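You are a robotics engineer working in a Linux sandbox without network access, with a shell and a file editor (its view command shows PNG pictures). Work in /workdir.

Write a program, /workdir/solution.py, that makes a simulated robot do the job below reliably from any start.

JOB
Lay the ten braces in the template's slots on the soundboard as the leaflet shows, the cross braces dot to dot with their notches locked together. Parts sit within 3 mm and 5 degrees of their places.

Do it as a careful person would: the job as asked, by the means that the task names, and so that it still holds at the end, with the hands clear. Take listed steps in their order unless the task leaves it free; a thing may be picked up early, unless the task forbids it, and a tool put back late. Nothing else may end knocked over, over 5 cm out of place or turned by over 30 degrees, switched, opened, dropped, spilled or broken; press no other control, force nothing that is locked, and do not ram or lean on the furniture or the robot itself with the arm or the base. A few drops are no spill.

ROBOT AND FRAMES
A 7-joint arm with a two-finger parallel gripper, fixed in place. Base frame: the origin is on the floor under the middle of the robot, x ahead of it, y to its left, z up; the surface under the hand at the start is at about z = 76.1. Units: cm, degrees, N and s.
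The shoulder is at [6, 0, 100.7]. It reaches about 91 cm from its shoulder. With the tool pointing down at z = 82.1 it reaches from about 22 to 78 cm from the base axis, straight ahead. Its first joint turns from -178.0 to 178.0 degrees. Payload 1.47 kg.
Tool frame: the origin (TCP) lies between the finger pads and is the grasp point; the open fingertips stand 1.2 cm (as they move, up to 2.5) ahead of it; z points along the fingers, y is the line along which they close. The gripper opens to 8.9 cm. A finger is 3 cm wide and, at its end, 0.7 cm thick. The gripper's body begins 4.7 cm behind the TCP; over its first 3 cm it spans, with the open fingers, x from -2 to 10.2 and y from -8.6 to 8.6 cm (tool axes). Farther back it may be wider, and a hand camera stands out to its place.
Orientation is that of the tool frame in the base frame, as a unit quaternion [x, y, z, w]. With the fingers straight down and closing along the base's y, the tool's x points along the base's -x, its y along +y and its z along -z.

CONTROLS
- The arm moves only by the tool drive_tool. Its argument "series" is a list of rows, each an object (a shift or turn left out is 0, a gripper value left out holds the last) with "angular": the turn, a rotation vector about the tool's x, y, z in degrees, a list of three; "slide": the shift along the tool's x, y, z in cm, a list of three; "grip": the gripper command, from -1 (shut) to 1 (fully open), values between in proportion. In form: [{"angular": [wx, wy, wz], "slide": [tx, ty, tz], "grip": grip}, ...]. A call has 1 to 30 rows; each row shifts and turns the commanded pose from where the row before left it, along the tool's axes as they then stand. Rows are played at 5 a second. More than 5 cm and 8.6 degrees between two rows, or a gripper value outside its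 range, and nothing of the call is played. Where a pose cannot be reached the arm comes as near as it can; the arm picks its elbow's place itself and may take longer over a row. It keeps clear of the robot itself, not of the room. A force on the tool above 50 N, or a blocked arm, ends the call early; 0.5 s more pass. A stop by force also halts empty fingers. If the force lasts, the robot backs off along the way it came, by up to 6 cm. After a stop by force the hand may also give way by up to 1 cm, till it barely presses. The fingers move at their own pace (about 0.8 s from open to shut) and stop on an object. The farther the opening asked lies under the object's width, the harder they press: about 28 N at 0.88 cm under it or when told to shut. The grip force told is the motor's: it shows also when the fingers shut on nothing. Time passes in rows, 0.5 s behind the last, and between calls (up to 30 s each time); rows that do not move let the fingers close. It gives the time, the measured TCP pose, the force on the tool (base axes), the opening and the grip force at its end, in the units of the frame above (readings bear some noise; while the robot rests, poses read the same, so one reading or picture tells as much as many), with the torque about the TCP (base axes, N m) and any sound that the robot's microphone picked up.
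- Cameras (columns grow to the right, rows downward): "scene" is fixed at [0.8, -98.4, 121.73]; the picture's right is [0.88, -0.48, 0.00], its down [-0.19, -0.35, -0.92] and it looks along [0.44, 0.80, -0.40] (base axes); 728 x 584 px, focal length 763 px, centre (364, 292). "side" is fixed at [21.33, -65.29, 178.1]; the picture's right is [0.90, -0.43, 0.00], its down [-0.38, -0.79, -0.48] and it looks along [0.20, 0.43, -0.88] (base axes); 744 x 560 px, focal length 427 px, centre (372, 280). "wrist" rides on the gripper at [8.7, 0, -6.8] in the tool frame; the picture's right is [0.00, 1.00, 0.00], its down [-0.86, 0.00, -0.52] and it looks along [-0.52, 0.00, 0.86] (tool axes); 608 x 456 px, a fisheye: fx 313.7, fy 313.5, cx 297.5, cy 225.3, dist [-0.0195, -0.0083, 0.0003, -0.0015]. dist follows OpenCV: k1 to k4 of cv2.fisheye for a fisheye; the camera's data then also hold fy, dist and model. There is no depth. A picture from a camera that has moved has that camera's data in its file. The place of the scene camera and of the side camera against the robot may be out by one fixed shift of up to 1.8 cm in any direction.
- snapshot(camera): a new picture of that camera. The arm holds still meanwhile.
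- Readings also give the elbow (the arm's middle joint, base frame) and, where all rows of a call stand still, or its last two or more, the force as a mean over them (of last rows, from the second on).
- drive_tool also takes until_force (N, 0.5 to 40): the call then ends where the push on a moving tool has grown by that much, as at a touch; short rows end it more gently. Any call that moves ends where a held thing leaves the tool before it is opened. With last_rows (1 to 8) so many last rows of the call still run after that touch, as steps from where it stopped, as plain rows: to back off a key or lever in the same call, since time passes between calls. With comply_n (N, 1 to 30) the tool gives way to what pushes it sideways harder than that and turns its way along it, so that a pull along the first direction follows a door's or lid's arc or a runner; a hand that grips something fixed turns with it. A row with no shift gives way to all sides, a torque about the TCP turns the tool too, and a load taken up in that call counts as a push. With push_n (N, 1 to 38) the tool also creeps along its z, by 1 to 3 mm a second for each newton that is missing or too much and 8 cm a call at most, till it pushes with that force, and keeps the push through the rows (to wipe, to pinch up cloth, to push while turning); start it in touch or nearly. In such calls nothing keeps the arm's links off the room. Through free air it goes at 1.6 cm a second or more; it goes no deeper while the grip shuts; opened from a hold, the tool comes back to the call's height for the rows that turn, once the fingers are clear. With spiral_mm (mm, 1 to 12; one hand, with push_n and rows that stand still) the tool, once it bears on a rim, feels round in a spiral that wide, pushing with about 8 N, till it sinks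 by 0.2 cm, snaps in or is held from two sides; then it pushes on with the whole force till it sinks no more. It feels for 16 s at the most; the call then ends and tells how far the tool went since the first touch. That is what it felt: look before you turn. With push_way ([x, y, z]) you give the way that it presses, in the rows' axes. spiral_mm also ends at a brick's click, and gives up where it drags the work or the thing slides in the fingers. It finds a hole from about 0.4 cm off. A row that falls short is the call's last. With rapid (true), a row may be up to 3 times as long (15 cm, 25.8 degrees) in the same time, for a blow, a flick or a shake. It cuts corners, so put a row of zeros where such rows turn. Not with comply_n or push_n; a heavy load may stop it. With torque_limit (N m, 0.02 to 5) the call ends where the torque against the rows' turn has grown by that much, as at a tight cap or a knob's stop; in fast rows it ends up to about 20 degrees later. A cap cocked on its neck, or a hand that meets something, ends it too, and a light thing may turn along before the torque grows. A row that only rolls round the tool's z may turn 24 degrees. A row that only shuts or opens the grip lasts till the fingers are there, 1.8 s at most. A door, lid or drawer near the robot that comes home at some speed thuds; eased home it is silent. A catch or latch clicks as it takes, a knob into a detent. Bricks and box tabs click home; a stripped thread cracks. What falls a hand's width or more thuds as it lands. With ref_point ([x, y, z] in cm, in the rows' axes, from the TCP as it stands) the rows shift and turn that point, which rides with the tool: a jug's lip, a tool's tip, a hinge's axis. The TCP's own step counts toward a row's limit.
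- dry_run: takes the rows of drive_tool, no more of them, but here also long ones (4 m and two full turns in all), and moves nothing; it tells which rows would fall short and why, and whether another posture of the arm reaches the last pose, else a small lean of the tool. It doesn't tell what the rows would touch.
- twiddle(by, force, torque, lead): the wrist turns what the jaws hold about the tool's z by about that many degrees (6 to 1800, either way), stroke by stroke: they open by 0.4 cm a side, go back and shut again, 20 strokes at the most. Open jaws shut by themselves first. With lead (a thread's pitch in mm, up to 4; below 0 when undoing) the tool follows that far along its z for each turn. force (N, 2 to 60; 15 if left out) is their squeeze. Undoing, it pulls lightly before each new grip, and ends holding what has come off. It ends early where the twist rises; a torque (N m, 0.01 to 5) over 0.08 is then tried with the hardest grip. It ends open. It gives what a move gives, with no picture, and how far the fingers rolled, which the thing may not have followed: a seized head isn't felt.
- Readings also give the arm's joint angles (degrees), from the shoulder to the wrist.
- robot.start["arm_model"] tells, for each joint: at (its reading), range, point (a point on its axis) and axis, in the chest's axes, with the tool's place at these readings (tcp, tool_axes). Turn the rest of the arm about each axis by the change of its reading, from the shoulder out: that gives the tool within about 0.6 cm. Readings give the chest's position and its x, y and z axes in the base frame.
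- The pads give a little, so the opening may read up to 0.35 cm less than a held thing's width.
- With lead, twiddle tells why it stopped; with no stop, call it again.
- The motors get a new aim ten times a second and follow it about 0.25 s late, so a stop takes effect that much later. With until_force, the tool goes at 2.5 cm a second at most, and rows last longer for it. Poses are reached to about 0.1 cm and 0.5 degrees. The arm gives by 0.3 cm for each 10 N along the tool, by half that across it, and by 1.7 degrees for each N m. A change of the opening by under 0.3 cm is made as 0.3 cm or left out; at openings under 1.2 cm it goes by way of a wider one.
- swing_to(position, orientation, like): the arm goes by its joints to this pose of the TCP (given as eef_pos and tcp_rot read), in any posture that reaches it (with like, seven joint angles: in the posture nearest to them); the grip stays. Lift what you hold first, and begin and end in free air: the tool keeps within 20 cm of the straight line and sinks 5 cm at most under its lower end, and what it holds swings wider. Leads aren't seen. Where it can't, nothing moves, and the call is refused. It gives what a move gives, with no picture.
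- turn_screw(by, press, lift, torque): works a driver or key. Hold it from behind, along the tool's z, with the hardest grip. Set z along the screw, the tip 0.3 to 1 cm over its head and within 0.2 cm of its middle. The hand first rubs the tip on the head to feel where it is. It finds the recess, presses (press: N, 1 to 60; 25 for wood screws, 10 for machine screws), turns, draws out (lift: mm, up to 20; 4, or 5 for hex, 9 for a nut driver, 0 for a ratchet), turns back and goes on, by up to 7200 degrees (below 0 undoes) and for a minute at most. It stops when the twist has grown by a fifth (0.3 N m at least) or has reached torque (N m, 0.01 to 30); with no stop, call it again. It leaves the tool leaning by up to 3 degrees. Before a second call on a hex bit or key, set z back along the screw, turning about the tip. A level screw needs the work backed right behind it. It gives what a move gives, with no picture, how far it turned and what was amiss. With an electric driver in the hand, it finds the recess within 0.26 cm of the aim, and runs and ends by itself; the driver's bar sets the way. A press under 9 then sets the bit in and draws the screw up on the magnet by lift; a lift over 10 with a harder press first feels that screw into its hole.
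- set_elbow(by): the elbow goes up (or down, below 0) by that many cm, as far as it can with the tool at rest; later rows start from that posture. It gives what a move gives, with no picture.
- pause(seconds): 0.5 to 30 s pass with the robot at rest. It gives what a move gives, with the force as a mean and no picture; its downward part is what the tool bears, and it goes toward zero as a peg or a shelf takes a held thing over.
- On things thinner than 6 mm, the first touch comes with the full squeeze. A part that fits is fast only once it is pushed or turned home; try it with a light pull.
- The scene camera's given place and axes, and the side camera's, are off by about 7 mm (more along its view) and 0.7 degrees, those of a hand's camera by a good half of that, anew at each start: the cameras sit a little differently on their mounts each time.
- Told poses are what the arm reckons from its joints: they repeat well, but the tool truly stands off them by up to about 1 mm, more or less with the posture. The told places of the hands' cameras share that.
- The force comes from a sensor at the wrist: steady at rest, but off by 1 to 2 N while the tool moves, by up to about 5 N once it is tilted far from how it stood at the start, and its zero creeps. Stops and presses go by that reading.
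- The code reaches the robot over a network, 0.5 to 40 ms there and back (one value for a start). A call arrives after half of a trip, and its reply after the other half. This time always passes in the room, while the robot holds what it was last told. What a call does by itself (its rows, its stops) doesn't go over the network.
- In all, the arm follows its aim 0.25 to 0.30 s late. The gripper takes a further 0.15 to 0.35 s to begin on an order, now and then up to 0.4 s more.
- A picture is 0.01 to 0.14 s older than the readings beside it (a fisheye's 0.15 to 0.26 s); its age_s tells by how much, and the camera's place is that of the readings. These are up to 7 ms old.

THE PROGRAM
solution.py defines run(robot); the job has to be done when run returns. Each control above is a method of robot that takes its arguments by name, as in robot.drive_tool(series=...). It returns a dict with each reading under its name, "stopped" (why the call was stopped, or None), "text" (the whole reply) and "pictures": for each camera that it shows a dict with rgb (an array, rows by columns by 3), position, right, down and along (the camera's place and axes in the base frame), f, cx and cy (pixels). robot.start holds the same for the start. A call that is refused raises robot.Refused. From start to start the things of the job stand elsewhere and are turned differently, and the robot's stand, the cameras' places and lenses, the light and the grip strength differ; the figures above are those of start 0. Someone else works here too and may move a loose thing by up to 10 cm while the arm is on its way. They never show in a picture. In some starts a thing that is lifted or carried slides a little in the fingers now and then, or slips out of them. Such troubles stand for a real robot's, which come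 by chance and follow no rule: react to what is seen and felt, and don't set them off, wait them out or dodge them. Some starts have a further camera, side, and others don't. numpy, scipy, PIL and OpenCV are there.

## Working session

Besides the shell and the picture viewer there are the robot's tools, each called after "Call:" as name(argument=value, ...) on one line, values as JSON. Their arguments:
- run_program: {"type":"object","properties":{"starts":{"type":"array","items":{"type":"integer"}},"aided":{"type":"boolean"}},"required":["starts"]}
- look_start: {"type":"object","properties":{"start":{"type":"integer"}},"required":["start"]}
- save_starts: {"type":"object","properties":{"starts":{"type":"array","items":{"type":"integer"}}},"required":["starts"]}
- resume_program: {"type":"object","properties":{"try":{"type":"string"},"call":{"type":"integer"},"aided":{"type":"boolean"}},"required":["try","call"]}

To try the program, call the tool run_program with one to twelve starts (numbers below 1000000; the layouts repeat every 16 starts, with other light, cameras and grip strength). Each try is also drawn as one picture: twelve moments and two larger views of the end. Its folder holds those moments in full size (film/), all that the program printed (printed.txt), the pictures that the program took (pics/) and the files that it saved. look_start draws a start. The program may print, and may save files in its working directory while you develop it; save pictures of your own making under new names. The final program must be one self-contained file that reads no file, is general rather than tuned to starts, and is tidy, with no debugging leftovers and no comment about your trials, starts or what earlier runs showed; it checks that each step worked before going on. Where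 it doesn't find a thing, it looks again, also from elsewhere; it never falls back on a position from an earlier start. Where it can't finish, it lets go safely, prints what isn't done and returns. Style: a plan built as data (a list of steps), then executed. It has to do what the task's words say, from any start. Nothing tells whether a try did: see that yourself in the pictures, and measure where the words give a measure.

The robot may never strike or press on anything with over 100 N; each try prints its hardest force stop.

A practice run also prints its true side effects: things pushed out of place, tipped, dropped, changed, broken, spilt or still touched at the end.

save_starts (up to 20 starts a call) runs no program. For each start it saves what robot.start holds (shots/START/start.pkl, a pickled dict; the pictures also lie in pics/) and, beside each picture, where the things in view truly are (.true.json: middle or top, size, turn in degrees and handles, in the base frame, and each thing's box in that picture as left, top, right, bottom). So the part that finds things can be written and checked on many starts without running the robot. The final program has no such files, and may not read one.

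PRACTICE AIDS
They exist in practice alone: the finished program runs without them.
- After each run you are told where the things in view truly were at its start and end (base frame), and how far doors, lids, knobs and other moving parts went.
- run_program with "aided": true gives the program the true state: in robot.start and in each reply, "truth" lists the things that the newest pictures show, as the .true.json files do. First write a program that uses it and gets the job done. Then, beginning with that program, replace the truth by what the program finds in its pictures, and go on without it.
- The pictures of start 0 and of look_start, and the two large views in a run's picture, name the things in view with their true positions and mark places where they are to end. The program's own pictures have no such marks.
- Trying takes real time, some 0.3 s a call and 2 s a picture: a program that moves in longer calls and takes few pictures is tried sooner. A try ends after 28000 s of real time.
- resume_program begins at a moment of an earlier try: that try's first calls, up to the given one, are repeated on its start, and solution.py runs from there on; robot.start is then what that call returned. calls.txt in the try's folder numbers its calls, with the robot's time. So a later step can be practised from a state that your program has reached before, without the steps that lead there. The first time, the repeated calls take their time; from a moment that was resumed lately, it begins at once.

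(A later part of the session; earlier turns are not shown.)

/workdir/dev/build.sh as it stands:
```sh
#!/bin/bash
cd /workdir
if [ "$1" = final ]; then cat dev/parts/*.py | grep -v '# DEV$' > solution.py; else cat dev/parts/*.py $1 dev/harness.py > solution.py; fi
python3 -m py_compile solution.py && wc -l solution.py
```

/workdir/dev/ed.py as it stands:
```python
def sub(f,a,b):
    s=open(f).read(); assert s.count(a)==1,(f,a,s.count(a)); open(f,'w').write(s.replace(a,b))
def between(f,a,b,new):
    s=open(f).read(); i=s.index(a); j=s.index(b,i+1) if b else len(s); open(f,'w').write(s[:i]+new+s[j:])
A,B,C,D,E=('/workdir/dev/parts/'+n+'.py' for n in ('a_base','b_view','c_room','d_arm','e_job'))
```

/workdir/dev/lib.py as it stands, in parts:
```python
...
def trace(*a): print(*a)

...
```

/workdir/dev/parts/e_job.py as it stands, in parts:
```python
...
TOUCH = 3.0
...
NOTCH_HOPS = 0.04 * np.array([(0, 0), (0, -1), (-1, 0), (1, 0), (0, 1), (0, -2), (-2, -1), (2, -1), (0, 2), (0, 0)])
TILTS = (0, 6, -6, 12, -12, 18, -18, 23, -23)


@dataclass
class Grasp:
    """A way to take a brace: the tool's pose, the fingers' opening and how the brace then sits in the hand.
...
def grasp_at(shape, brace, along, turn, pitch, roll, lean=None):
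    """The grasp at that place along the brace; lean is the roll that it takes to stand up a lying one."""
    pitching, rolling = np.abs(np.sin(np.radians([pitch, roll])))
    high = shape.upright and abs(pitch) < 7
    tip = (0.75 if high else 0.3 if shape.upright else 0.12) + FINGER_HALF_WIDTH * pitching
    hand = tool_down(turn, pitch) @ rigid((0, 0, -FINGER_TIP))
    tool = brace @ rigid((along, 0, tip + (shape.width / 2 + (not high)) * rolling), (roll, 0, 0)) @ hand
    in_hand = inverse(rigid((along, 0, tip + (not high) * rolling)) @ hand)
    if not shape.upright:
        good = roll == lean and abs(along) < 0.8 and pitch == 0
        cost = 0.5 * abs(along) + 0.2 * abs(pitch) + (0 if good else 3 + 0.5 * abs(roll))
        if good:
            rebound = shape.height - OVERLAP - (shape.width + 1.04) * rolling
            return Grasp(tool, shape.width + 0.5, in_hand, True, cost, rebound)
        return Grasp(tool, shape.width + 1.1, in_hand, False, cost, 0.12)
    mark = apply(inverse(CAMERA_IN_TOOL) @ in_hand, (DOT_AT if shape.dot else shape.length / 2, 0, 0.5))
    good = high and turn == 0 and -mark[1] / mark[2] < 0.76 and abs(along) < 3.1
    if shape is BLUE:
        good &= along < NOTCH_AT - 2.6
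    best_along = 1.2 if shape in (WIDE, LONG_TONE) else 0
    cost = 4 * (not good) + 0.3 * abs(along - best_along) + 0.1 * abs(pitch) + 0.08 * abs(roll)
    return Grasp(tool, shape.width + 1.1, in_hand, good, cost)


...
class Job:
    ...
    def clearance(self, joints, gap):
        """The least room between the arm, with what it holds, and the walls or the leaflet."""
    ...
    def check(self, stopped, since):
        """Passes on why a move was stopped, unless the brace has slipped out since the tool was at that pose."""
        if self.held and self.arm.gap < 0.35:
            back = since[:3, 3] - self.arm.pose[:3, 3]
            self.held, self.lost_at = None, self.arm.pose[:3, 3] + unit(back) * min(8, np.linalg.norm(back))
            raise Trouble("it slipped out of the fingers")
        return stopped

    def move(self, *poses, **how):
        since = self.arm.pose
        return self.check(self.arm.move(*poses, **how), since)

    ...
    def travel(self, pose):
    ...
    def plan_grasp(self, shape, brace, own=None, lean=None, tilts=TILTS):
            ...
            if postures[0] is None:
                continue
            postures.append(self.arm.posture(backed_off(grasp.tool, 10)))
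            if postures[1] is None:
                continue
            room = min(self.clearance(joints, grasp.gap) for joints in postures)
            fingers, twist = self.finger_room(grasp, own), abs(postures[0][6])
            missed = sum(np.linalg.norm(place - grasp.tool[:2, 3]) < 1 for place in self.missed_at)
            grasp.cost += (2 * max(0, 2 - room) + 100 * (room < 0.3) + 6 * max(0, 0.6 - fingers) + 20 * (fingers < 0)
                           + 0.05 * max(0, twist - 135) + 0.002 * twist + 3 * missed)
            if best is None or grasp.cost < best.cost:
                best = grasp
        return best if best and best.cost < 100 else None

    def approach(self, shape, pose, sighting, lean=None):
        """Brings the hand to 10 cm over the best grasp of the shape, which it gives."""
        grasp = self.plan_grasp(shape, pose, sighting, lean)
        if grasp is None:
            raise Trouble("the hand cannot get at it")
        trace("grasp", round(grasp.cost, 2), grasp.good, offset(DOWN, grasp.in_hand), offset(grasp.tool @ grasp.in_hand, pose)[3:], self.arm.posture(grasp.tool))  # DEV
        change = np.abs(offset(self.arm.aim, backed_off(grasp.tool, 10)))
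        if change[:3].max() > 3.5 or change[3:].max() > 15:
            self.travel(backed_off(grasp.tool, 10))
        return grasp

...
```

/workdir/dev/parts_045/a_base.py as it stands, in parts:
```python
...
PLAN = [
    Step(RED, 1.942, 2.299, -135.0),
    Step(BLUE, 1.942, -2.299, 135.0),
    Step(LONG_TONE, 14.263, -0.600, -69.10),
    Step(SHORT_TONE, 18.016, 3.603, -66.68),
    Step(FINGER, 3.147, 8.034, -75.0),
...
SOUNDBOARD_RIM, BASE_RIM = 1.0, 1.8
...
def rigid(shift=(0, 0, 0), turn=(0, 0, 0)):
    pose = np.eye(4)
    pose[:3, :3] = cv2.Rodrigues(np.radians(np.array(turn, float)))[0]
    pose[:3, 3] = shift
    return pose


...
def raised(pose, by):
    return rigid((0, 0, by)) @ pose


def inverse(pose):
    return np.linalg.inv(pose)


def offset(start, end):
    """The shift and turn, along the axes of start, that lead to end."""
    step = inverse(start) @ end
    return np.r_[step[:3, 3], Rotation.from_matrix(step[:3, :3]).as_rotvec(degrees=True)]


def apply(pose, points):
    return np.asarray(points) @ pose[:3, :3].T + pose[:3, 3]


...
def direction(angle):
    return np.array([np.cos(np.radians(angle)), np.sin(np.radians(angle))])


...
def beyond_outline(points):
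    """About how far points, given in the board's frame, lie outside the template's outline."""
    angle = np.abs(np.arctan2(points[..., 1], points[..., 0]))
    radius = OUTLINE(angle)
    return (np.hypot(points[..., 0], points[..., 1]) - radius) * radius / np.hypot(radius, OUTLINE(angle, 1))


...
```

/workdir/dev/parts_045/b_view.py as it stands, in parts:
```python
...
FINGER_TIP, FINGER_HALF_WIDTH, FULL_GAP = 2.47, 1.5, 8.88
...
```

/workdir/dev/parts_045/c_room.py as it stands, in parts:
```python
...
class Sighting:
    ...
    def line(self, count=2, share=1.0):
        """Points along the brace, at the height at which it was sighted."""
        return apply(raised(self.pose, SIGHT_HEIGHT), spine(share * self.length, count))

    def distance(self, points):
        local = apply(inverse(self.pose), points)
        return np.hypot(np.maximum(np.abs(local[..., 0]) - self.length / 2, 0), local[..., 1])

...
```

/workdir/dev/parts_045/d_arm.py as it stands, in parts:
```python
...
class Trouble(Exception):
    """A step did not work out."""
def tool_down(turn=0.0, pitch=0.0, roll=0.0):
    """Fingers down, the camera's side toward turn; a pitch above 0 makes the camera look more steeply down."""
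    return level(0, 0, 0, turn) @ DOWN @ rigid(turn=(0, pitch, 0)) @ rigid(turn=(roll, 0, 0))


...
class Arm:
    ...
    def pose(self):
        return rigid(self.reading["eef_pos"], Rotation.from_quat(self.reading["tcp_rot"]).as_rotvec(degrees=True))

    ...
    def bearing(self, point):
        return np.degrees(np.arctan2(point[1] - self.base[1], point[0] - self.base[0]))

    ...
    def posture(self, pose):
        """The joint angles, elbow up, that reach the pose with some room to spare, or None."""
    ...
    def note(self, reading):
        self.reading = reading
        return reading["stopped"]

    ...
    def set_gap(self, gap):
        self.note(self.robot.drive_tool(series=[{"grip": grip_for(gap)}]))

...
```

```bash
cd /workdir && cp -r dev/parts dev/parts_047 && cat > /tmp/e.py <<'E'
exec(open('/workdir/dev/ed.py').read())
sub(E,'''TILTS = (0, 6, -6, 12, -12, 18, -18, 23, -23)
''','''TILTS = (0, 6, -6, 12, -12, 18, -18, 23, -23)
LAST_RESORT, BLOCKED = 100, 1000
''')
sub(E,'''        return Grasp(tool, shape.width + 1.1, in_hand, False, cost, 0.12)
''','''        passes_over = (shape.width + 1.25) * rolling > shape.height - 0.25
        return Grasp(tool, shape.width + 1.1, in_hand, False, cost + LAST_RESORT * passes_over, 0.12)
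''')
sub(E,'''            grasp.cost += (2 * max(0, 2 - room) + 100 * (room < 0.3) + 6 * max(0, 0.6 - fingers) + 20 * (fingers < 0)
                           + 0.05 * max(0, twist - 135) + 0.002 * twist + 3 * missed)
''','''            grasp.cost += (2 * max(0, 2 - room) + BLOCKED * (room < 0.3) + 6 * max(0, 0.6 - fingers)
                           + 20 * (fingers < 0) + 0.05 * max(0, twist - 135) + 0.002 * twist + 3 * missed)
''')
sub(E,'''        return best if best and best.cost < 100 else None
''','''        return best if best and best.cost < BLOCKED else None

    def hook_at(self, point):
        """The least slanted pose that brings the near corner of the shut fingers to the point."""
        corner = rigid((-FINGER_HALF_WIDTH, 0, FINGER_TIP))
        for pitch in range(0, 46, 3):
            tool = rigid(point) @ tool_down(self.arm.bearing(point), pitch) @ inverse(corner)
            joints = self.arm.posture(tool)
            if joints is not None and self.clearance(joints, 0) > 1:
                return tool
        raise Trouble("the hand cannot get at it")

    def pull_nearer(self, sighting):
        """Reaches with shut fingers beyond a brace on the table and draws it toward the robot."""
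        across = sighting.pose[:3, 1]
        inward = across * np.sign(across[:2] @ (self.arm.base - sighting.pose[:2, 3]))

        def free(by):
            points = sighting.line(9) + by * inward
            return (beyond_outline(apply(inverse(self.board), points)).min() > BASE_RIM + 3
                    and all(other.distance(points).min() > 2.5 for other in self.sightings if other is not sighting))

        way = next((by for by in range(5, 12) if not free(by + 1)), 12)
        beyond = np.r_[sighting.pose[:2, 3], self.room.table[2, 3]] - 2.4 * inward
        over = self.hook_at(beyond + 2 * inward + (0, 0, 8))
        hooks = [self.hook_at(beyond + by * inward) for by in range(way + 3)]
        self.travel(over)
        self.arm.set_gap(0)
        if not self.move(raised(hooks[0], 2.2), step=0.5, force=5):
            self.move(raised(hooks[0], -0.6), step=0.1, force=TOUCH)
        height = self.arm.aim[2, 3] - hooks[0][2, 3] + 0.25
        trace("pull", way, height, inward, self.arm.joints)  # DEV
        self.move(raised(hooks[0], height))
        self.move(*(raised(hook, height) for hook in hooks[1:]), step=0.5, force=5)
        trace("pulled", offset(hooks[-1], self.arm.pose), self.arm.reading["ft_force"])  # DEV
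        self.sightings.remove(sighting)
        self.lost_at = self.arm.pose[:3, 3]
''')
sub(E,'''        if grasp is None:
            raise Trouble("the hand cannot get at it")
        trace("grasp"''','''        if (grasp is None or grasp.cost > LAST_RESORT) and not sighting.on_board:
            self.pull_nearer(sighting)
            raise Trouble("it was hard to get at, and has been drawn nearer")
        if grasp is None:
            raise Trouble("the hand cannot get at it")
        trace("grasp"''')
E
python3 /tmp/e.py; cat > dev/x_far.py <<'E'

PLAN[:] = PLAN[2:]
_lift = Job.lift
_dropped = []
def _far_lift(self, sighting):
    _lift(self, sighting)
    r = np.linalg.norm(self.arm.pose[:2, 3] - self.arm.base)
    if r < 69 or len(_dropped) > 2 or sighting.pose[2, 3] > 74.5 or not self.held.upright:
        return
    _dropped.append(r)
    since = self.arm.pose
    out = np.r_[direction(self.arm.bearing(since[:3, 3])), 0]
    for by in (3, 2, 1, 0):
        goal = rigid(by * out) @ self.arm.aim
        if self.arm.posture(goal) is not None: break
    self.arm.move(goal)
    self.arm.note(self.robot.drive_tool(series=[{"angular": [8, 0, 0], "grip": -1}] * 3 + [{"grip": -0.4}] + [{}] * 3 + [{"grip": -1}] + [{}] * 4))
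    self.arm.aim = self.arm.pose
    trace("DROPPED", self.held.name, r, self.arm.gap)
    self.check(None, since)
    raise Trouble("experiment: still held")
Job.lift = _far_lift
E
dev/build.sh dev/x_far.py; sed -n 200,369p dev/parts/c_room.py
```

```text
1915 solution.py
    x, y = local[..., 0], np.abs(local[..., 1])
    (near, narrow), (far, wide) = BRIDGE_PLATE[:2]
    plate = (x > near - 0.3) & (x < far + 0.3) & (y < np.interp(x, (near, far), (narrow, wide)) + 0.45)
    hole = np.hypot(x - HOLE[0], y) < HOLE[2] + 0.3
    return table, on_board, on_board & (beyond_outline(local) < -0.3) & ~hole & ~plate


def bridged(start, end, hidden):
    """Whether a gap in a strip is short and lies all among the hidden places along it."""
    return end - start <= 10 and np.diff(np.r_[start, hidden[(hidden > start) & (hidden < end)], end]).max() <= 1.2


def strips(grid, mask, clear):
    """Splits a mask into straight strips, which may run on through places that are not clear.

    Gives the ends of each, its cells, and whether it ends at such a place.
    """
    cell, left = grid[0, 1, 0] - grid[0, 0, 0], mask.copy()
    while True:
        count, labels, sizes, _ = cv2.connectedComponentsWithStats(left.astype(np.uint8))
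        if count < 2 or sizes[1:, 4].max() * cell ** 2 < 0.9:
            return
        blob = labels == 1 + np.argmax(sizes[1:, 4])
        points = grid[blob][:, :2]
        if np.linalg.eigvalsh(np.cov(points.T))[0] > 0.5:
            across = points @ direction(np.arange(0, 180, 2))
            counts = [np.bincount(((row - row.min()) / 0.2).astype(int), minlength=9) for row in across.T]
            votes = [np.convolve(row, np.bartlett(9), "same") for row in counts]
            best = int(np.argmax([row.max() for row in votes]))
            points = points[np.abs(across[:, best] - across[:, best].min() - 0.2 * np.argmax(votes[best]) - 0.1) < 1]
        axis = np.linalg.eigh(np.cov(points.T))[1][:, 1]
        frame = level(*points.mean(0), grid[0, 0, 2], np.degrees(np.arctan2(axis[1], axis[0])))
        along, across, _ = np.moveaxis(apply(inverse(frame), grid), -1, 0)
        band = np.abs(across) < 1.1
        hidden = np.sort(along[~clear & (np.abs(across) < 0.45)])
        wood = np.sort(along[mask & band])
        breaks = [k for k in np.nonzero(np.diff(wood) > 1.2)[0] if not bridged(wood[k], wood[k + 1], hidden)]
        runs = np.split(wood, np.array(breaks, int) + 1)
        first, last = max(runs, key=lambda run: np.sum(blob & band & (along >= run[0]) & (along <= run[-1])))[[0, -1]]
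        cells = mask & band & (along >= first) & (along <= last)
        cut = any(np.any(np.abs(hidden - end) < 0.5) for end in (first, last))
        if last - first > 1.5 and np.sum(cells & left) > 0.5 * np.sum(cells):
            yield apply(frame, [(first, 0, 0), (last, 0, 0)]), cells, cut
        left &= ~((np.abs(across) < 1.5) & (along > first - 0.5) & (along < last + 0.5))


def brace_colours(view, grid, table, board, template):
    """Which cells of the grid have the colour of a brace, and which that of either dot."""
    red, green, blue = np.moveaxis(view.sample(cv2.GaussianBlur(view.rgb, (0, 0), 0.6), grid), -1, 0)

    def light_on(plain):
        plain = plain.astype(np.float32)
        return cv2.blur(green * plain, (61, 61)) / (cv2.blur(plain, (61, 61)) + 1e-4)

    light = light_on(table & (view.sample(view.greenness(), grid) > GREEN))
    dots = {"red": table & (red > 1.6 * green + 10), "blue": table & (blue > 1.15 * np.maximum(red, green) + 10)}
    wood = table & (red > 0.95 * green) & (red > 1.12 * blue) & (red > 1.05 * light) | dots["red"] | dots["blue"]
    if template.sum() > 200:
        warm = red > 1.15 * np.median(red[template] / (blue[template] + 1)) * blue
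        paleness = green / (red + 1) / np.median(green[template] / (red[template] + 1))
        brightness = green / (light_on(template & ~warm) + 1)
        on_wood = board & warm & (paleness > 0.965) & (brightness > 2.2)
        wood |= template & warm & (paleness > 0.8) & (brightness > 1.35)
        wood |= cv2.morphologyEx(on_wood.astype(np.uint8), cv2.MORPH_OPEN, np.ones((3, 3))) > 0
    return wood, dots


def sight_braces(view, board, room, seated):
    """The loose braces that a view shows on the table and on the board."""
    eye, z = view.pose[:3, 3], room.table[2, 3]
    reach = 1.3 * (eye[2] - z)
    grid = ground_grid(eye, reach, reach / 300, z + SIGHT_HEIGHT)
    over_table, over_board, over_template = backdrops(view, grid, board, room, seated)
    wood, dots = brace_colours(view, grid, over_table, over_board, over_template)
    sightings = []
    for ends, cells, cut in strips(grid, wood, over_table | over_board):
        on_board = bool(np.sum(cells & over_board) > 0.05 * np.sum(cells))
        dot = next((name for name, spot in dots.items() if np.sum(spot & cells) > 2), "")
        if dot and (grid[dots[dot] & cells].mean(0) - ends.mean(0)) @ (ends[1] - ends[0]) < 0:
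            ends = ends[::-1]
        if on_board:
            ends = ray_at(eye, ends, board[2, 3] + SIGHT_HEIGHT)
        middle, span = ends.mean(0) - (0, 0, SIGHT_HEIGHT), ends[1] - ends[0]
        quality = (eye[2] - z) / np.linalg.norm(eye - middle) ** 2 * (0.1 if cut else 1)
        sightings.append(Sighting(level(*middle, np.degrees(np.arctan2(span[1], span[0]))), np.linalg.norm(span),
                                  dot, cut, on_board, eye, quality))
    return sightings


def triangulated(first, second):
    """The ends of a brace that was sighted from two sides."""
    start, end = second.line()
    normal = np.cross(start - second.eye, end - second.eye)
    rays = first.line() - first.eye
    return first.eye + rays * ((second.eye - first.eye) @ normal / (rays @ normal))[:, None]


def shares_of(edges, miss, side_limit=1.0):
    """For each sort of edge, the share of its points that fit."""
    return {str(tag): float(np.mean(miss[edges.tags == tag] < (side_limit if tag == "side" else 1.5)))
            for tag in set(edges.tags)}


def fit_brace(view, kind, pose, spread, reaches):
    """Refines a brace's pose; also gives, for each sort of edge in view, the share that fits."""
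    for stage in (reaches[:-1], reaches[-1:]):
        edges = brace_edges(view, kind, pose)
        if np.sum(edges.tags == "side") < 8:
            return pose, {"side": 0.0}
        change, miss = fit_edges([(view, edges, lambda values, start=pose: nudged(start, values))], spread, stage)
        pose = nudged(pose, change)
    return pose, shares_of(edges, miss, 1.0 if pose[2, 2] > 0.7 else 1.5)


def guesses_at(sighting, kind):
    """How a brace of this kind may lie or stand where it was sighted."""
    slack = (kind.length - sighting.length) / 2
    places = [sighting.pose @ rigid((shift, 0, 0)) for shift in ((0,) if -0.8 < slack < 0.4 else (slack, -slack))]
    return ([place @ toppling(kind, way) for place in places for way in (1, -1)]
            + [place @ level(0, 0, 0, turn) for turn in ((0, 180) if kind.dot else (0,)) for place in places])


def fit_on_table(view, kind, guess, within):
    """Shifts and turns a standing or lying brace on the table, by about so many cm, till it fits the view."""
    spread = (within, within, FIXED, FIXED, FIXED, 5 * within)
    if guess[2, 2] < 0.7:
        spread = (within, FIXED, within, FIXED, 5 * within, FIXED)
    pose, shares = fit_brace(view, kind, guess, spread, (12, 7, 4, 2, 2))
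    if guess[2, 2] > 0.7 or shares.get("taper", 0) > 0.3: trace("  identify", kind.name, guess[2, 2] > 0.7, pose[:3, 3], round(heading(pose), 2), shares)  # DEV
    return pose, shares


def end_misses(view, kind, pose):
    """For each of the brace's ends in view, by how many pixels the picture's edge misses it, up to 6."""
    edges = brace_edges(view, kind, pose).moved(pose)
    found, at, across = find_edges(view, edges, 6)
    miss = np.where(found, np.abs(np.sum((view.pixels(edges.points) - at) * across, 1)), 6)
    return [np.median(miss[edges.tags == tag]) for tag in ("front", "back") if tag in edges.tags]


def looks_upside_down(view, kind, pose):
    other = kind.upside_down()
    other_pose, _ = fit_on_table(view, other, pose, 1.0)
    return sum(end_misses(view, other, other_pose)) + 1.6 < sum(end_misses(view, kind, pose))


def identify(view, kind, sighting):
    """The pose of the sighted brace if it is of this kind and stands on its foot or lies on its side, else None."""
    for guess in guesses_at(sighting, kind):
        pose, shares = fit_on_table(view, kind, guess, 1.0)
        standing = guess[2, 2] > 0.7
        shape_fits = shares.get("dot", 1) if standing else shares.get("taper", 0)
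        if shares["side"] > 0.7 and shape_fits > 0.55:
            edges = brace_edges(view, kind, pose)
            found = find_edges(view, edges.moved(pose), 4)[0]
            ends = [max(shares[tag], found[edges.tags == tag].mean()) > 0.5
                    for tag in ("front", "back") if tag in shares]
            if all(ends) and (ends or "dot" in shares):
                return None if standing and kind is FINGER and looks_upside_down(view, kind, pose) else pose
    return None


def traced_edges(view, edges, pose):
    """Those of the edges that the view shows, each moved to just where it shows it."""
    found, at, across = find_edges(view, edges.moved(pose), 2.5)
    here, outward = (np.sum((view.pixels(apply(pose, edges.points + step * edges.normals)) - at) * across, 1)
                     for step in (0, 0.01))
    return replace(edges, points=edges.points + (0.01 * here / (here - outward))[:, None] * edges.normals).only(found)
```

Call:
run_program(starts=[3,4,5,6,9,10,11,12,15,1], aided=true)

```text
start 3: the program ran to its end; ended at 613 s after 412 calls; force stops 0; side effects: none; picture: runs/048_start3/film.png
truly, at the start (base frame, cm): red-dotted cross brace middle [49.1, 32.2, 74.8], turned -1.0 degrees; blue-dotted cross brace middle [53.4, 39.3, 74.8], turned 6.0 degrees; long tone bar middle [64.5, 52.6, 74.7], turned 96.0 degrees; short tone bar middle [44.4, -29.8, 74.7], turned -164.0 degrees; wide transverse brace middle [66.7, -29.5, 74.8], turned -147.0 degrees; narrow transverse brace middle [48.6, -39.9, 74.7], turned -7.0 degrees; finger brace middle [29.8, -3.0, 74.7], turned -31.0 degrees; finger brace middle [32.4, -21.3, 74.7], turned 107.0 degrees; finger brace middle [68.3, -42.4, 74.7], turned 124.0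 degrees; finger brace middle [30.3, -43.4, 74.7], turned 87.0 degrees; leaflet middle [80.3, 1.4, 87.3], turned -79.0 degrees
truly, at the end (base frame, cm): red-dotted cross brace middle [49.1, 32.2, 74.8], turned -1.0 degrees; blue-dotted cross brace middle [53.4, 39.3, 74.8], turned 6.0 degrees; long tone bar middle [47.1, 18.1, 76.8], turned 21.0 degrees; short tone bar middle [42.9, 21.8, 76.8], turned -157.0 degrees; wide transverse brace middle [46.4, -10.2, 76.9], turned -180.0 degrees; narrow transverse brace middle [46.5, -14.5, 76.8], turned 0.0 degrees; finger brace middle [38.5, 7.0, 76.8], turned 15.0 degrees; finger brace middle [35.5, 10.1, 76.8], turned -165.0 degrees; finger brace middle [54.6, 7.0, 76.8], turned 165.0 degrees; finger brace middle [57.6, 10.0, 76.8], turned 165.0 degrees; leaflet middle [80.3, 1.4, 87.3], turned -79.0 degrees
The long tone bar: it slipped out of the fingers.
The finger brace: it slipped out of the fingers.
All ten braces sit in their slots.

start 4: the program ran to its end; ended at 487 s after 334 calls; force stops 0; side effects: none; picture: runs/048_start4/film.png
truly, at the start (base frame, cm): red-dotted cross brace middle [24.0, 50.3, 74.8], turned 45.0 degrees; blue-dotted cross brace middle [19.1, 51.8, 74.8], turned 45.0 degrees; long tone bar middle [19.3, 70.9, 74.7], turned -79.0 degrees; short tone bar middle [83.2, 13.4, 74.7], turned -153.0 degrees; wide transverse brace middle [65.4, 10.8, 74.8], turned 40.0 degrees; narrow transverse brace middle [59.8, -3.3, 74.7], turned -51.0 degrees; finger brace middle [36.0, 14.5, 74.7], turned -80.0 degrees; finger brace middle [56.9, -7.6, 74.7], turned 159.0 degrees; finger brace middle [41.6, 6.6, 74.7], turned 153.0 degrees; finger brace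 middle [82.6, 3.6, 74.7], turned -55.0 degrees
truly, at the end (base frame, cm): red-dotted cross brace middle [24.0, 50.3, 74.8], turned 45.0 degrees; blue-dotted cross brace middle [19.1, 51.8, 74.8], turned 45.0 degrees; long tone bar middle [34.6, 39.0, 76.8], turned -114.0 degrees; short tone bar middle [29.0, 38.7, 76.8], turned -112.0 degrees; wide transverse brace middle [54.2, 18.6, 76.9], turned 45.0 degrees; narrow transverse brace middle [57.1, 15.6, 76.8], turned 45.0 degrees; finger brace middle [36.4, 25.1, 76.8], turned -120.0 degrees; finger brace middle [47.8, 36.5, 76.8], turned -150.0 degrees; finger brace middle [32.2, 25.2, 76.8], turned -120.0 degrees; finger brace middle [47.7, 40.7, 76.8], turned 30.0 degrees; leaflet middle [66.9, 45.2, 87.3], turned -48.0 degrees
The long tone bar: experiment: still held.
The short tone bar: experiment: still held.
The finger brace: it slipped out of the fingers.
All ten braces sit in their slots.

start 5: the program ran to its end; ended at 1245 s after 787 calls; force stops 0; side effects: none; picture: runs/048_start5/film.png
truly, at the start (base frame, cm): red-dotted cross brace middle [42.1, 18.2, 74.8], turned -172.0 degrees; blue-dotted cross brace middle [41.0, 24.1, 74.8], turned -3.0 degrees; long tone bar middle [54.3, 35.0, 74.7], turned -36.0 degrees; short tone bar middle [56.1, -57.4, 74.7], turned -120.0 degrees; wide transverse brace middle [49.5, -37.8, 74.8], turned 2.0 degrees; narrow transverse brace middle [66.9, -49.8, 74.7], turned 103.0 degrees; finger brace middle [37.6, -44.4, 74.7], turned -84.0 degrees; finger brace middle [28.2, -45.8, 74.7], turned -88.0 degrees; finger brace middle [41.4, -47.1, 74.7], turned 72.0 degrees; finger brace middle [25.2, -38.8, 74.7], turned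 77.0 degrees; leaflet middle [76.8, -18.8, 87.3], turned -84.0 degrees
truly, at the end (base frame, cm): red-dotted cross brace middle [42.1, 18.2, 74.8], turned -172.0 degrees; blue-dotted cross brace middle [41.0, 24.1, 74.8], turned -3.0 degrees; long tone bar middle [42.1, 3.1, 76.8], turned 21.0 degrees; short tone bar middle [37.8, 6.8, 76.8], turned -157.0 degrees; wide transverse brace middle [41.4, -25.2, 76.9], turned 0.0 degrees; narrow transverse brace middle [41.4, -29.4, 76.8], turned -180.0 degrees; finger brace middle [30.4, -4.9, 76.8], turned -165.0 degrees; finger brace middle [49.6, -8.1, 76.8], turned -15.0 degrees; finger brace middle [52.7, -5.0, 76.8], turned 165.0 degrees; finger brace middle [33.5, -7.9, 76.8], turned -165.0 degrees; leaflet middle [76.8, -18.8, 87.3], turned -84.0 degrees
The short tone bar: it slipped out of the fingers.
The short tone bar: it was hard to get at, and has been drawn nearer.
The narrow transverse brace: it slipped out of the fingers.
The narrow transverse brace: it was not found, or could not be taken.
The narrow transverse brace: it was not found, or could not be taken.
The narrow transverse brace: it was not found, or could not be taken.
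All ten braces sit in their slots.

start 6: the program ran to its end; ended at 931 s after 580 calls; force stops 0; side effects: none; picture: runs/048_start6/film.png
truly, at the start (base frame, cm): red-dotted cross brace middle [21.6, 62.7, 74.8], turned 40.0 degrees; blue-dotted cross brace middle [16.6, 67.0, 74.8], turned -133.0 degrees; long tone bar middle [4.9, 73.1, 74.7], turned -72.0 degrees; short tone bar middle [76.1, -2.0, 74.7], turned -159.0 degrees; wide transverse brace middle [78.0, 32.3, 74.8], turned -128.0 degrees; narrow transverse brace middle [69.9, 14.5, 74.7], turned 41.0 degrees; finger brace middle [31.0, 24.3, 74.7], turned -72.0 degrees; finger brace middle [56.5, 16.4, 74.7], turned -153.0 degrees; finger brace middle [53.3, 2.8, 74.7], turned -59.0 degrees; finger brace middle [67.0, 29.5, 74.7], turned -123.0 degrees
truly, at the end (base frame, cm): red-dotted cross brace middle [21.6, 62.7, 74.8], turned 40.0 degrees; blue-dotted cross brace middle [16.6, 67.0, 74.8], turned -133.0 degrees; long tone bar middle [31.1, 49.6, 76.8], turned -114.0 degrees; short tone bar middle [25.5, 49.4, 76.8], turned -112.0 degrees; wide transverse brace middle [50.7, 29.2, 76.9], turned -135.0 degrees; narrow transverse brace middle [53.7, 26.3, 76.8], turned 45.0 degrees; finger brace middle [32.9, 35.7, 76.8], turned -120.0 degrees; finger brace middle [28.6, 35.8, 76.8], turned -120.0 degrees; finger brace middle [44.3, 51.4, 76.8], turned 30.0 degrees; finger brace middle [44.3, 47.1, 76.8], turned -150.0 degrees; leaflet middle [68.5, 62.6, 87.3], turned -41.0 degrees
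The long tone bar: experiment: still held.
The short tone bar: experiment: still held.
The wide transverse brace: it slipped out of the fingers.
The wide transverse brace: it was not found, or could not be taken.
All ten braces sit in their slots.

start 9: the program ran to its end; ended at 496 s after 338 calls; force stops 0; side effects: none; picture: runs/048_start9/film.png
truly, at the start (base frame, cm): red-dotted cross brace middle [14.8, 59.3, 74.8], turned -134.0 degrees; blue-dotted cross brace middle [15.8, 68.1, 74.8], turned 40.0 degrees; long tone bar middle [4.6, 71.4, 74.7], turned -127.0 degrees; short tone bar middle [62.7, 2.1, 74.7], turned 41.0 degrees; wide transverse brace middle [62.0, 8.2, 74.8], turned 46.0 degrees; narrow transverse brace middle [71.1, 38.2, 74.7], turned 53.0 degrees; finger brace middle [61.3, 18.3, 74.7], turned -23.0 degrees; finger brace middle [32.9, 15.2, 74.7], turned 139.0 degrees; finger brace middle [53.7, 13.5, 74.7], turned 41.0 degrees; finger brace middle [72.8, 3.9, 74.7], turned 35.0 degrees
truly, at the end (base frame, cm): red-dotted cross brace middle [14.8, 59.3, 74.8], turned -134.0 degrees; blue-dotted cross brace middle [15.8, 68.1, 74.8], turned 40.0 degrees; long tone bar middle [27.5, 46.1, 76.8], turned -114.0 degrees; short tone bar middle [21.9, 45.8, 76.8], turned 68.0 degrees; wide transverse brace middle [47.1, 25.7, 76.9], turned 45.0 degrees; narrow transverse brace middle [50.1, 22.7, 76.8], turned 45.0 degrees; finger brace middle [40.7, 43.6, 76.8], turned 30.0 degrees; finger brace middle [29.3, 32.2, 76.8], turned -120.0 degrees; finger brace middle [25.0, 32.2, 76.8], turned 60.0 degrees; finger brace middle [40.7, 47.8, 76.8], turned 30.0 degrees; leaflet middle [56.1, 65.6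, 87.3], turned -37.0 degrees
The long tone bar: it slipped out of the fingers.
The narrow transverse brace: experiment: still held.
All ten braces sit in their slots.

start 10: the program ran to its end; ended at 500 s after 330 calls; force stops 0; side effects: none; picture: runs/048_start10/film.png
truly, at the start (base frame, cm): red-dotted cross brace middle [46.4, 16.8, 74.8], turned 7.0 degrees; blue-dotted cross brace middle [47.0, 24.1, 74.8], turned -6.0 degrees; long tone bar middle [67.7, 34.6, 74.7], turned 112.0 degrees; short tone bar middle [32.3, -43.0, 74.7], turned -63.0 degrees; wide transverse brace middle [63.0, -17.6, 74.8], turned 81.0 degrees; narrow transverse brace middle [42.6, -49.0, 74.7], turned 53.0 degrees; finger brace middle [47.9, -63.5, 74.7], turned 137.0 degrees; finger brace middle [60.3, -39.6, 74.7], turned 21.0 degrees; finger brace middle [30.1, -31.6, 74.7], turned -35.0 degrees; finger brace middle [64.9, -49.8, 74.7], turned -66.0 degrees; leaflet middle [79.7, -15.0, 87.3], turned -94.0 degrees
truly, at the end (base frame, cm): red-dotted cross brace middle [46.4, 16.8, 74.8], turned 7.0 degrees; blue-dotted cross brace middle [47.0, 24.1, 74.8], turned -6.0 degrees; long tone bar middle [47.0, 3.1, 76.8], turned 21.0 degrees; short tone bar middle [42.9, 6.8, 76.8], turned 23.0 degrees; wide transverse brace middle [46.5, -25.3, 76.9], turned 180.0 degrees; narrow transverse brace middle [46.5, -29.4, 76.8], turned 180.0 degrees; finger brace middle [57.6, -5.0, 76.8], turned 165.0 degrees; finger brace middle [35.5, -4.9, 76.8], turned 15.0 degrees; finger brace middle [38.5, -8.0, 76.8], turned 15.0 degrees; finger brace middle [54.6, -8.0, 76.8], turned -15.0 degrees; leaflet middle [79.7, -15.0, 87.3], turned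 -94.0 degrees
The long tone bar: experiment: still held.
The finger brace: it slipped out of the fingers.
The finger brace: experiment: still held.
All ten braces sit in their slots.

start 11: the program ran to its end; ended at 929 s after 623 calls; force stops 0; side effects: none; picture: runs/048_start11/film.png
truly, at the start (base frame, cm): red-dotted cross brace middle [10.0, 64.5, 74.8], turned 63.0 degrees; blue-dotted cross brace middle [-0.5, 72.2, 74.8], turned 23.0 degrees; long tone bar middle [18.1, 59.9, 74.7], turned 46.0 degrees; short tone bar middle [55.8, 40.5, 74.7], turned 151.0 degrees; wide transverse brace middle [73.7, 30.7, 74.8], turned -116.0 degrees; narrow transverse brace middle [79.4, 5.5, 74.7], turned 38.0 degrees; finger brace middle [54.8, -4.2, 74.7], turned -95.0 degrees; finger brace middle [58.6, 18.1, 74.7], turned 77.0 degrees; finger brace middle [64.9, -3.7, 74.7], turned 118.0 degrees; finger brace middle [52.5, 11.4, 74.7], turned -9.0 degrees
truly, at the end (base frame, cm): red-dotted cross brace middle [10.0, 64.5, 74.8], turned 63.0 degrees; blue-dotted cross brace middle [-0.5, 72.2, 74.8], turned 23.0 degrees; long tone bar middle [27.5, 46.1, 76.8], turned 66.0 degrees; short tone bar middle [21.9, 45.8, 76.8], turned -112.0 degrees; wide transverse brace middle [47.1, 25.7, 76.9], turned -135.0 degrees; narrow transverse brace middle [50.0, 22.7, 76.8], turned 45.0 degrees; finger brace middle [40.7, 47.8, 76.8], turned -150.0 degrees; finger brace middle [25.0, 32.2, 76.8], turned 60.0 degrees; finger brace middle [40.7, 43.6, 76.8], turned -150.0 degrees; finger brace middle [29.4, 32.2, 76.8], turned 60.0 degrees; leaflet middle [59.9, 62.7, 87.3], turned -58.0 degrees
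The wide transverse brace: it slipped out of the fingers.
The wide transverse brace: it was not found, or could not be taken.
The narrow transverse brace: experiment: still held.
All ten braces sit in their slots.

start 12: the program ran to its end; ended at 467 s after 300 calls; force stops 0; side effects: none; picture: runs/048_start12/film.png
truly, at the start (base frame, cm): red-dotted cross brace middle [45.6, 47.3, 74.8], turned -166.0 degrees; blue-dotted cross brace middle [48.2, 28.0, 74.8], turned 4.0 degrees; long tone bar middle [54.1, 23.3, 74.7], turned -2.0 degrees; short tone bar middle [63.7, -43.7, 74.7], turned 6.0 degrees; wide transverse brace middle [48.6, -33.6, 74.8], turned -7.0 degrees; narrow transverse brace middle [58.8, -56.1, 74.7], turned -90.0 degrees; finger brace middle [41.9, -43.6, 74.7], turned -164.0 degrees; finger brace middle [29.9, -13.2, 74.7], turned 115.0 degrees; finger brace middle [36.1, -51.7, 74.7], turned -178.0 degrees; finger brace middle [53.1, -43.0, 74.7], turned -77.0 degrees
truly, at the end (base frame, cm): red-dotted cross brace middle [45.6, 47.3, 74.8], turned -166.0 degrees; blue-dotted cross brace middle [48.2, 28.0, 74.8], turned 4.0 degrees; long tone bar middle [47.0, 8.0, 76.8], turned 21.0 degrees; short tone bar middle [42.9, 11.8, 76.8], turned 23.0 degrees; wide transverse brace middle [46.4, -20.2, 76.9], turned 0.0 degrees; narrow transverse brace middle [46.4, -24.4, 76.8], turned 0.0 degrees; finger brace middle [54.5, -3.0, 76.8], turned 165.0 degrees; finger brace middle [38.6, -3.0, 76.8], turned -165.0 degrees; finger brace middle [57.6, 0.0, 76.8], turned 165.0 degrees; finger brace middle [35.5, 0.0, 76.8], turned 15.0 degrees; leaflet middle [83.5, -5.4, 87.3], turned -71.0 degrees
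The short tone bar: experiment: still held.
The narrow transverse brace: experiment: still held.
All ten braces sit in their slots.

start 15: the program ran to its end; ended at 622 s after 409 calls; force stops 0; side effects: none; picture: runs/048_start15/film.png
truly, at the start (base frame, cm): red-dotted cross brace middle [36.9, 23.7, 74.8], turned 177.0 degrees; blue-dotted cross brace middle [44.2, 33.4, 74.8], turned 1.0 degrees; long tone bar middle [58.7, 40.4, 74.7], turned 6.0 degrees; short tone bar middle [44.8, -52.0, 74.7], turned -46.0 degrees; wide transverse brace middle [48.0, -31.3, 74.8], turned 9.0 degrees; narrow transverse brace middle [57.0, -55.1, 74.7], turned -80.0 degrees; finger brace middle [71.2, -37.9, 74.7], turned -140.0 degrees; finger brace middle [31.1, -52.0, 74.7], turned 62.0 degrees; finger brace middle [53.7, -39.3, 74.7], turned 72.0 degrees; finger brace middle [25.1, -25.1, 74.7], turned -14.0 degrees
truly, at the end (base frame, cm): red-dotted cross brace middle [36.9, 23.7, 74.8], turned 177.0 degrees; blue-dotted cross brace middle [44.2, 33.4, 74.8], turned 1.0 degrees; long tone bar middle [42.0, 8.1, 76.8], turned 21.0 degrees; short tone bar middle [37.9, 11.8, 76.8], turned 23.0 degrees; wide transverse brace middle [41.4, -20.2, 76.9], turned 0.0 degrees; narrow transverse brace middle [41.4, -24.5, 76.8], turned 0.0 degrees; finger brace middle [52.6, 0.0, 76.8], turned 165.0 degrees; finger brace middle [49.6, -3.0, 76.8], turned 165.0 degrees; finger brace middle [30.4, 0.1, 76.8], turned 15.0 degrees; finger brace middle [33.5, -3.0, 76.8], turned 15.0 degrees; leaflet middle [75.4, -9.5, 87.3], turned -105.0 degrees
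The finger brace: it slipped out of the fingers.
The finger brace: it slipped out of the fingers.
The narrow transverse brace: it slipped out of the fingers.
All ten braces sit in their slots.

start 1: the program ran to its end; ended at 675 s after 413 calls; force stops 0; side effects: none; picture: runs/048_start1/film.png
truly, at the start (base frame, cm): red-dotted cross brace middle [12.0, 51.3, 74.8], turned 40.0 degrees; blue-dotted cross brace middle [17.6, 64.5, 74.8], turned 48.0 degrees; long tone bar middle [6.1, 71.6, 74.7], turned -51.0 degrees; short tone bar middle [74.6, 0.1, 74.7], turned -159.0 degrees; wide transverse brace middle [67.6, 23.9, 74.8], turned 54.0 degrees; narrow transverse brace middle [53.2, 0.0, 74.7], turned -13.0 degrees; finger brace middle [78.7, 22.2, 74.7], turned 8.0 degrees; finger brace middle [28.8, 21.5, 74.7], turned 31.0 degrees; finger brace middle [50.8, 10.7, 74.7], turned -155.0 degrees; finger brace middle [34.0, 14.6, 74.7], turned -51.0 degrees
truly, at the end (base frame, cm): red-dotted cross brace middle [12.0, 51.3, 74.8], turned 40.0 degrees; blue-dotted cross brace middle [17.6, 64.5, 74.8], turned 48.0 degrees; long tone bar middle [27.5, 46.1, 76.8], turned -114.0 degrees; short tone bar middle [21.9, 45.8, 76.8], turned -112.0 degrees; wide transverse brace middle [47.1, 25.6, 76.9], turned 45.0 degrees; narrow transverse brace middle [50.1, 22.7, 76.8], turned 45.0 degrees; finger brace middle [40.7, 47.9, 76.8], turned 30.0 degrees; finger brace middle [29.3, 32.1, 76.8], turned 60.0 degrees; finger brace middle [40.8, 43.5, 76.8], turned -150.0 degrees; finger brace middle [25.0, 32.2, 76.8], turned 60.0 degrees; leaflet middle [60.1, 61.1, 87.3], turned -30.0 degrees
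The long tone bar: it slipped out of the fingers.
The finger brace: it slipped out of the fingers.
All ten braces sit in their slots.
```

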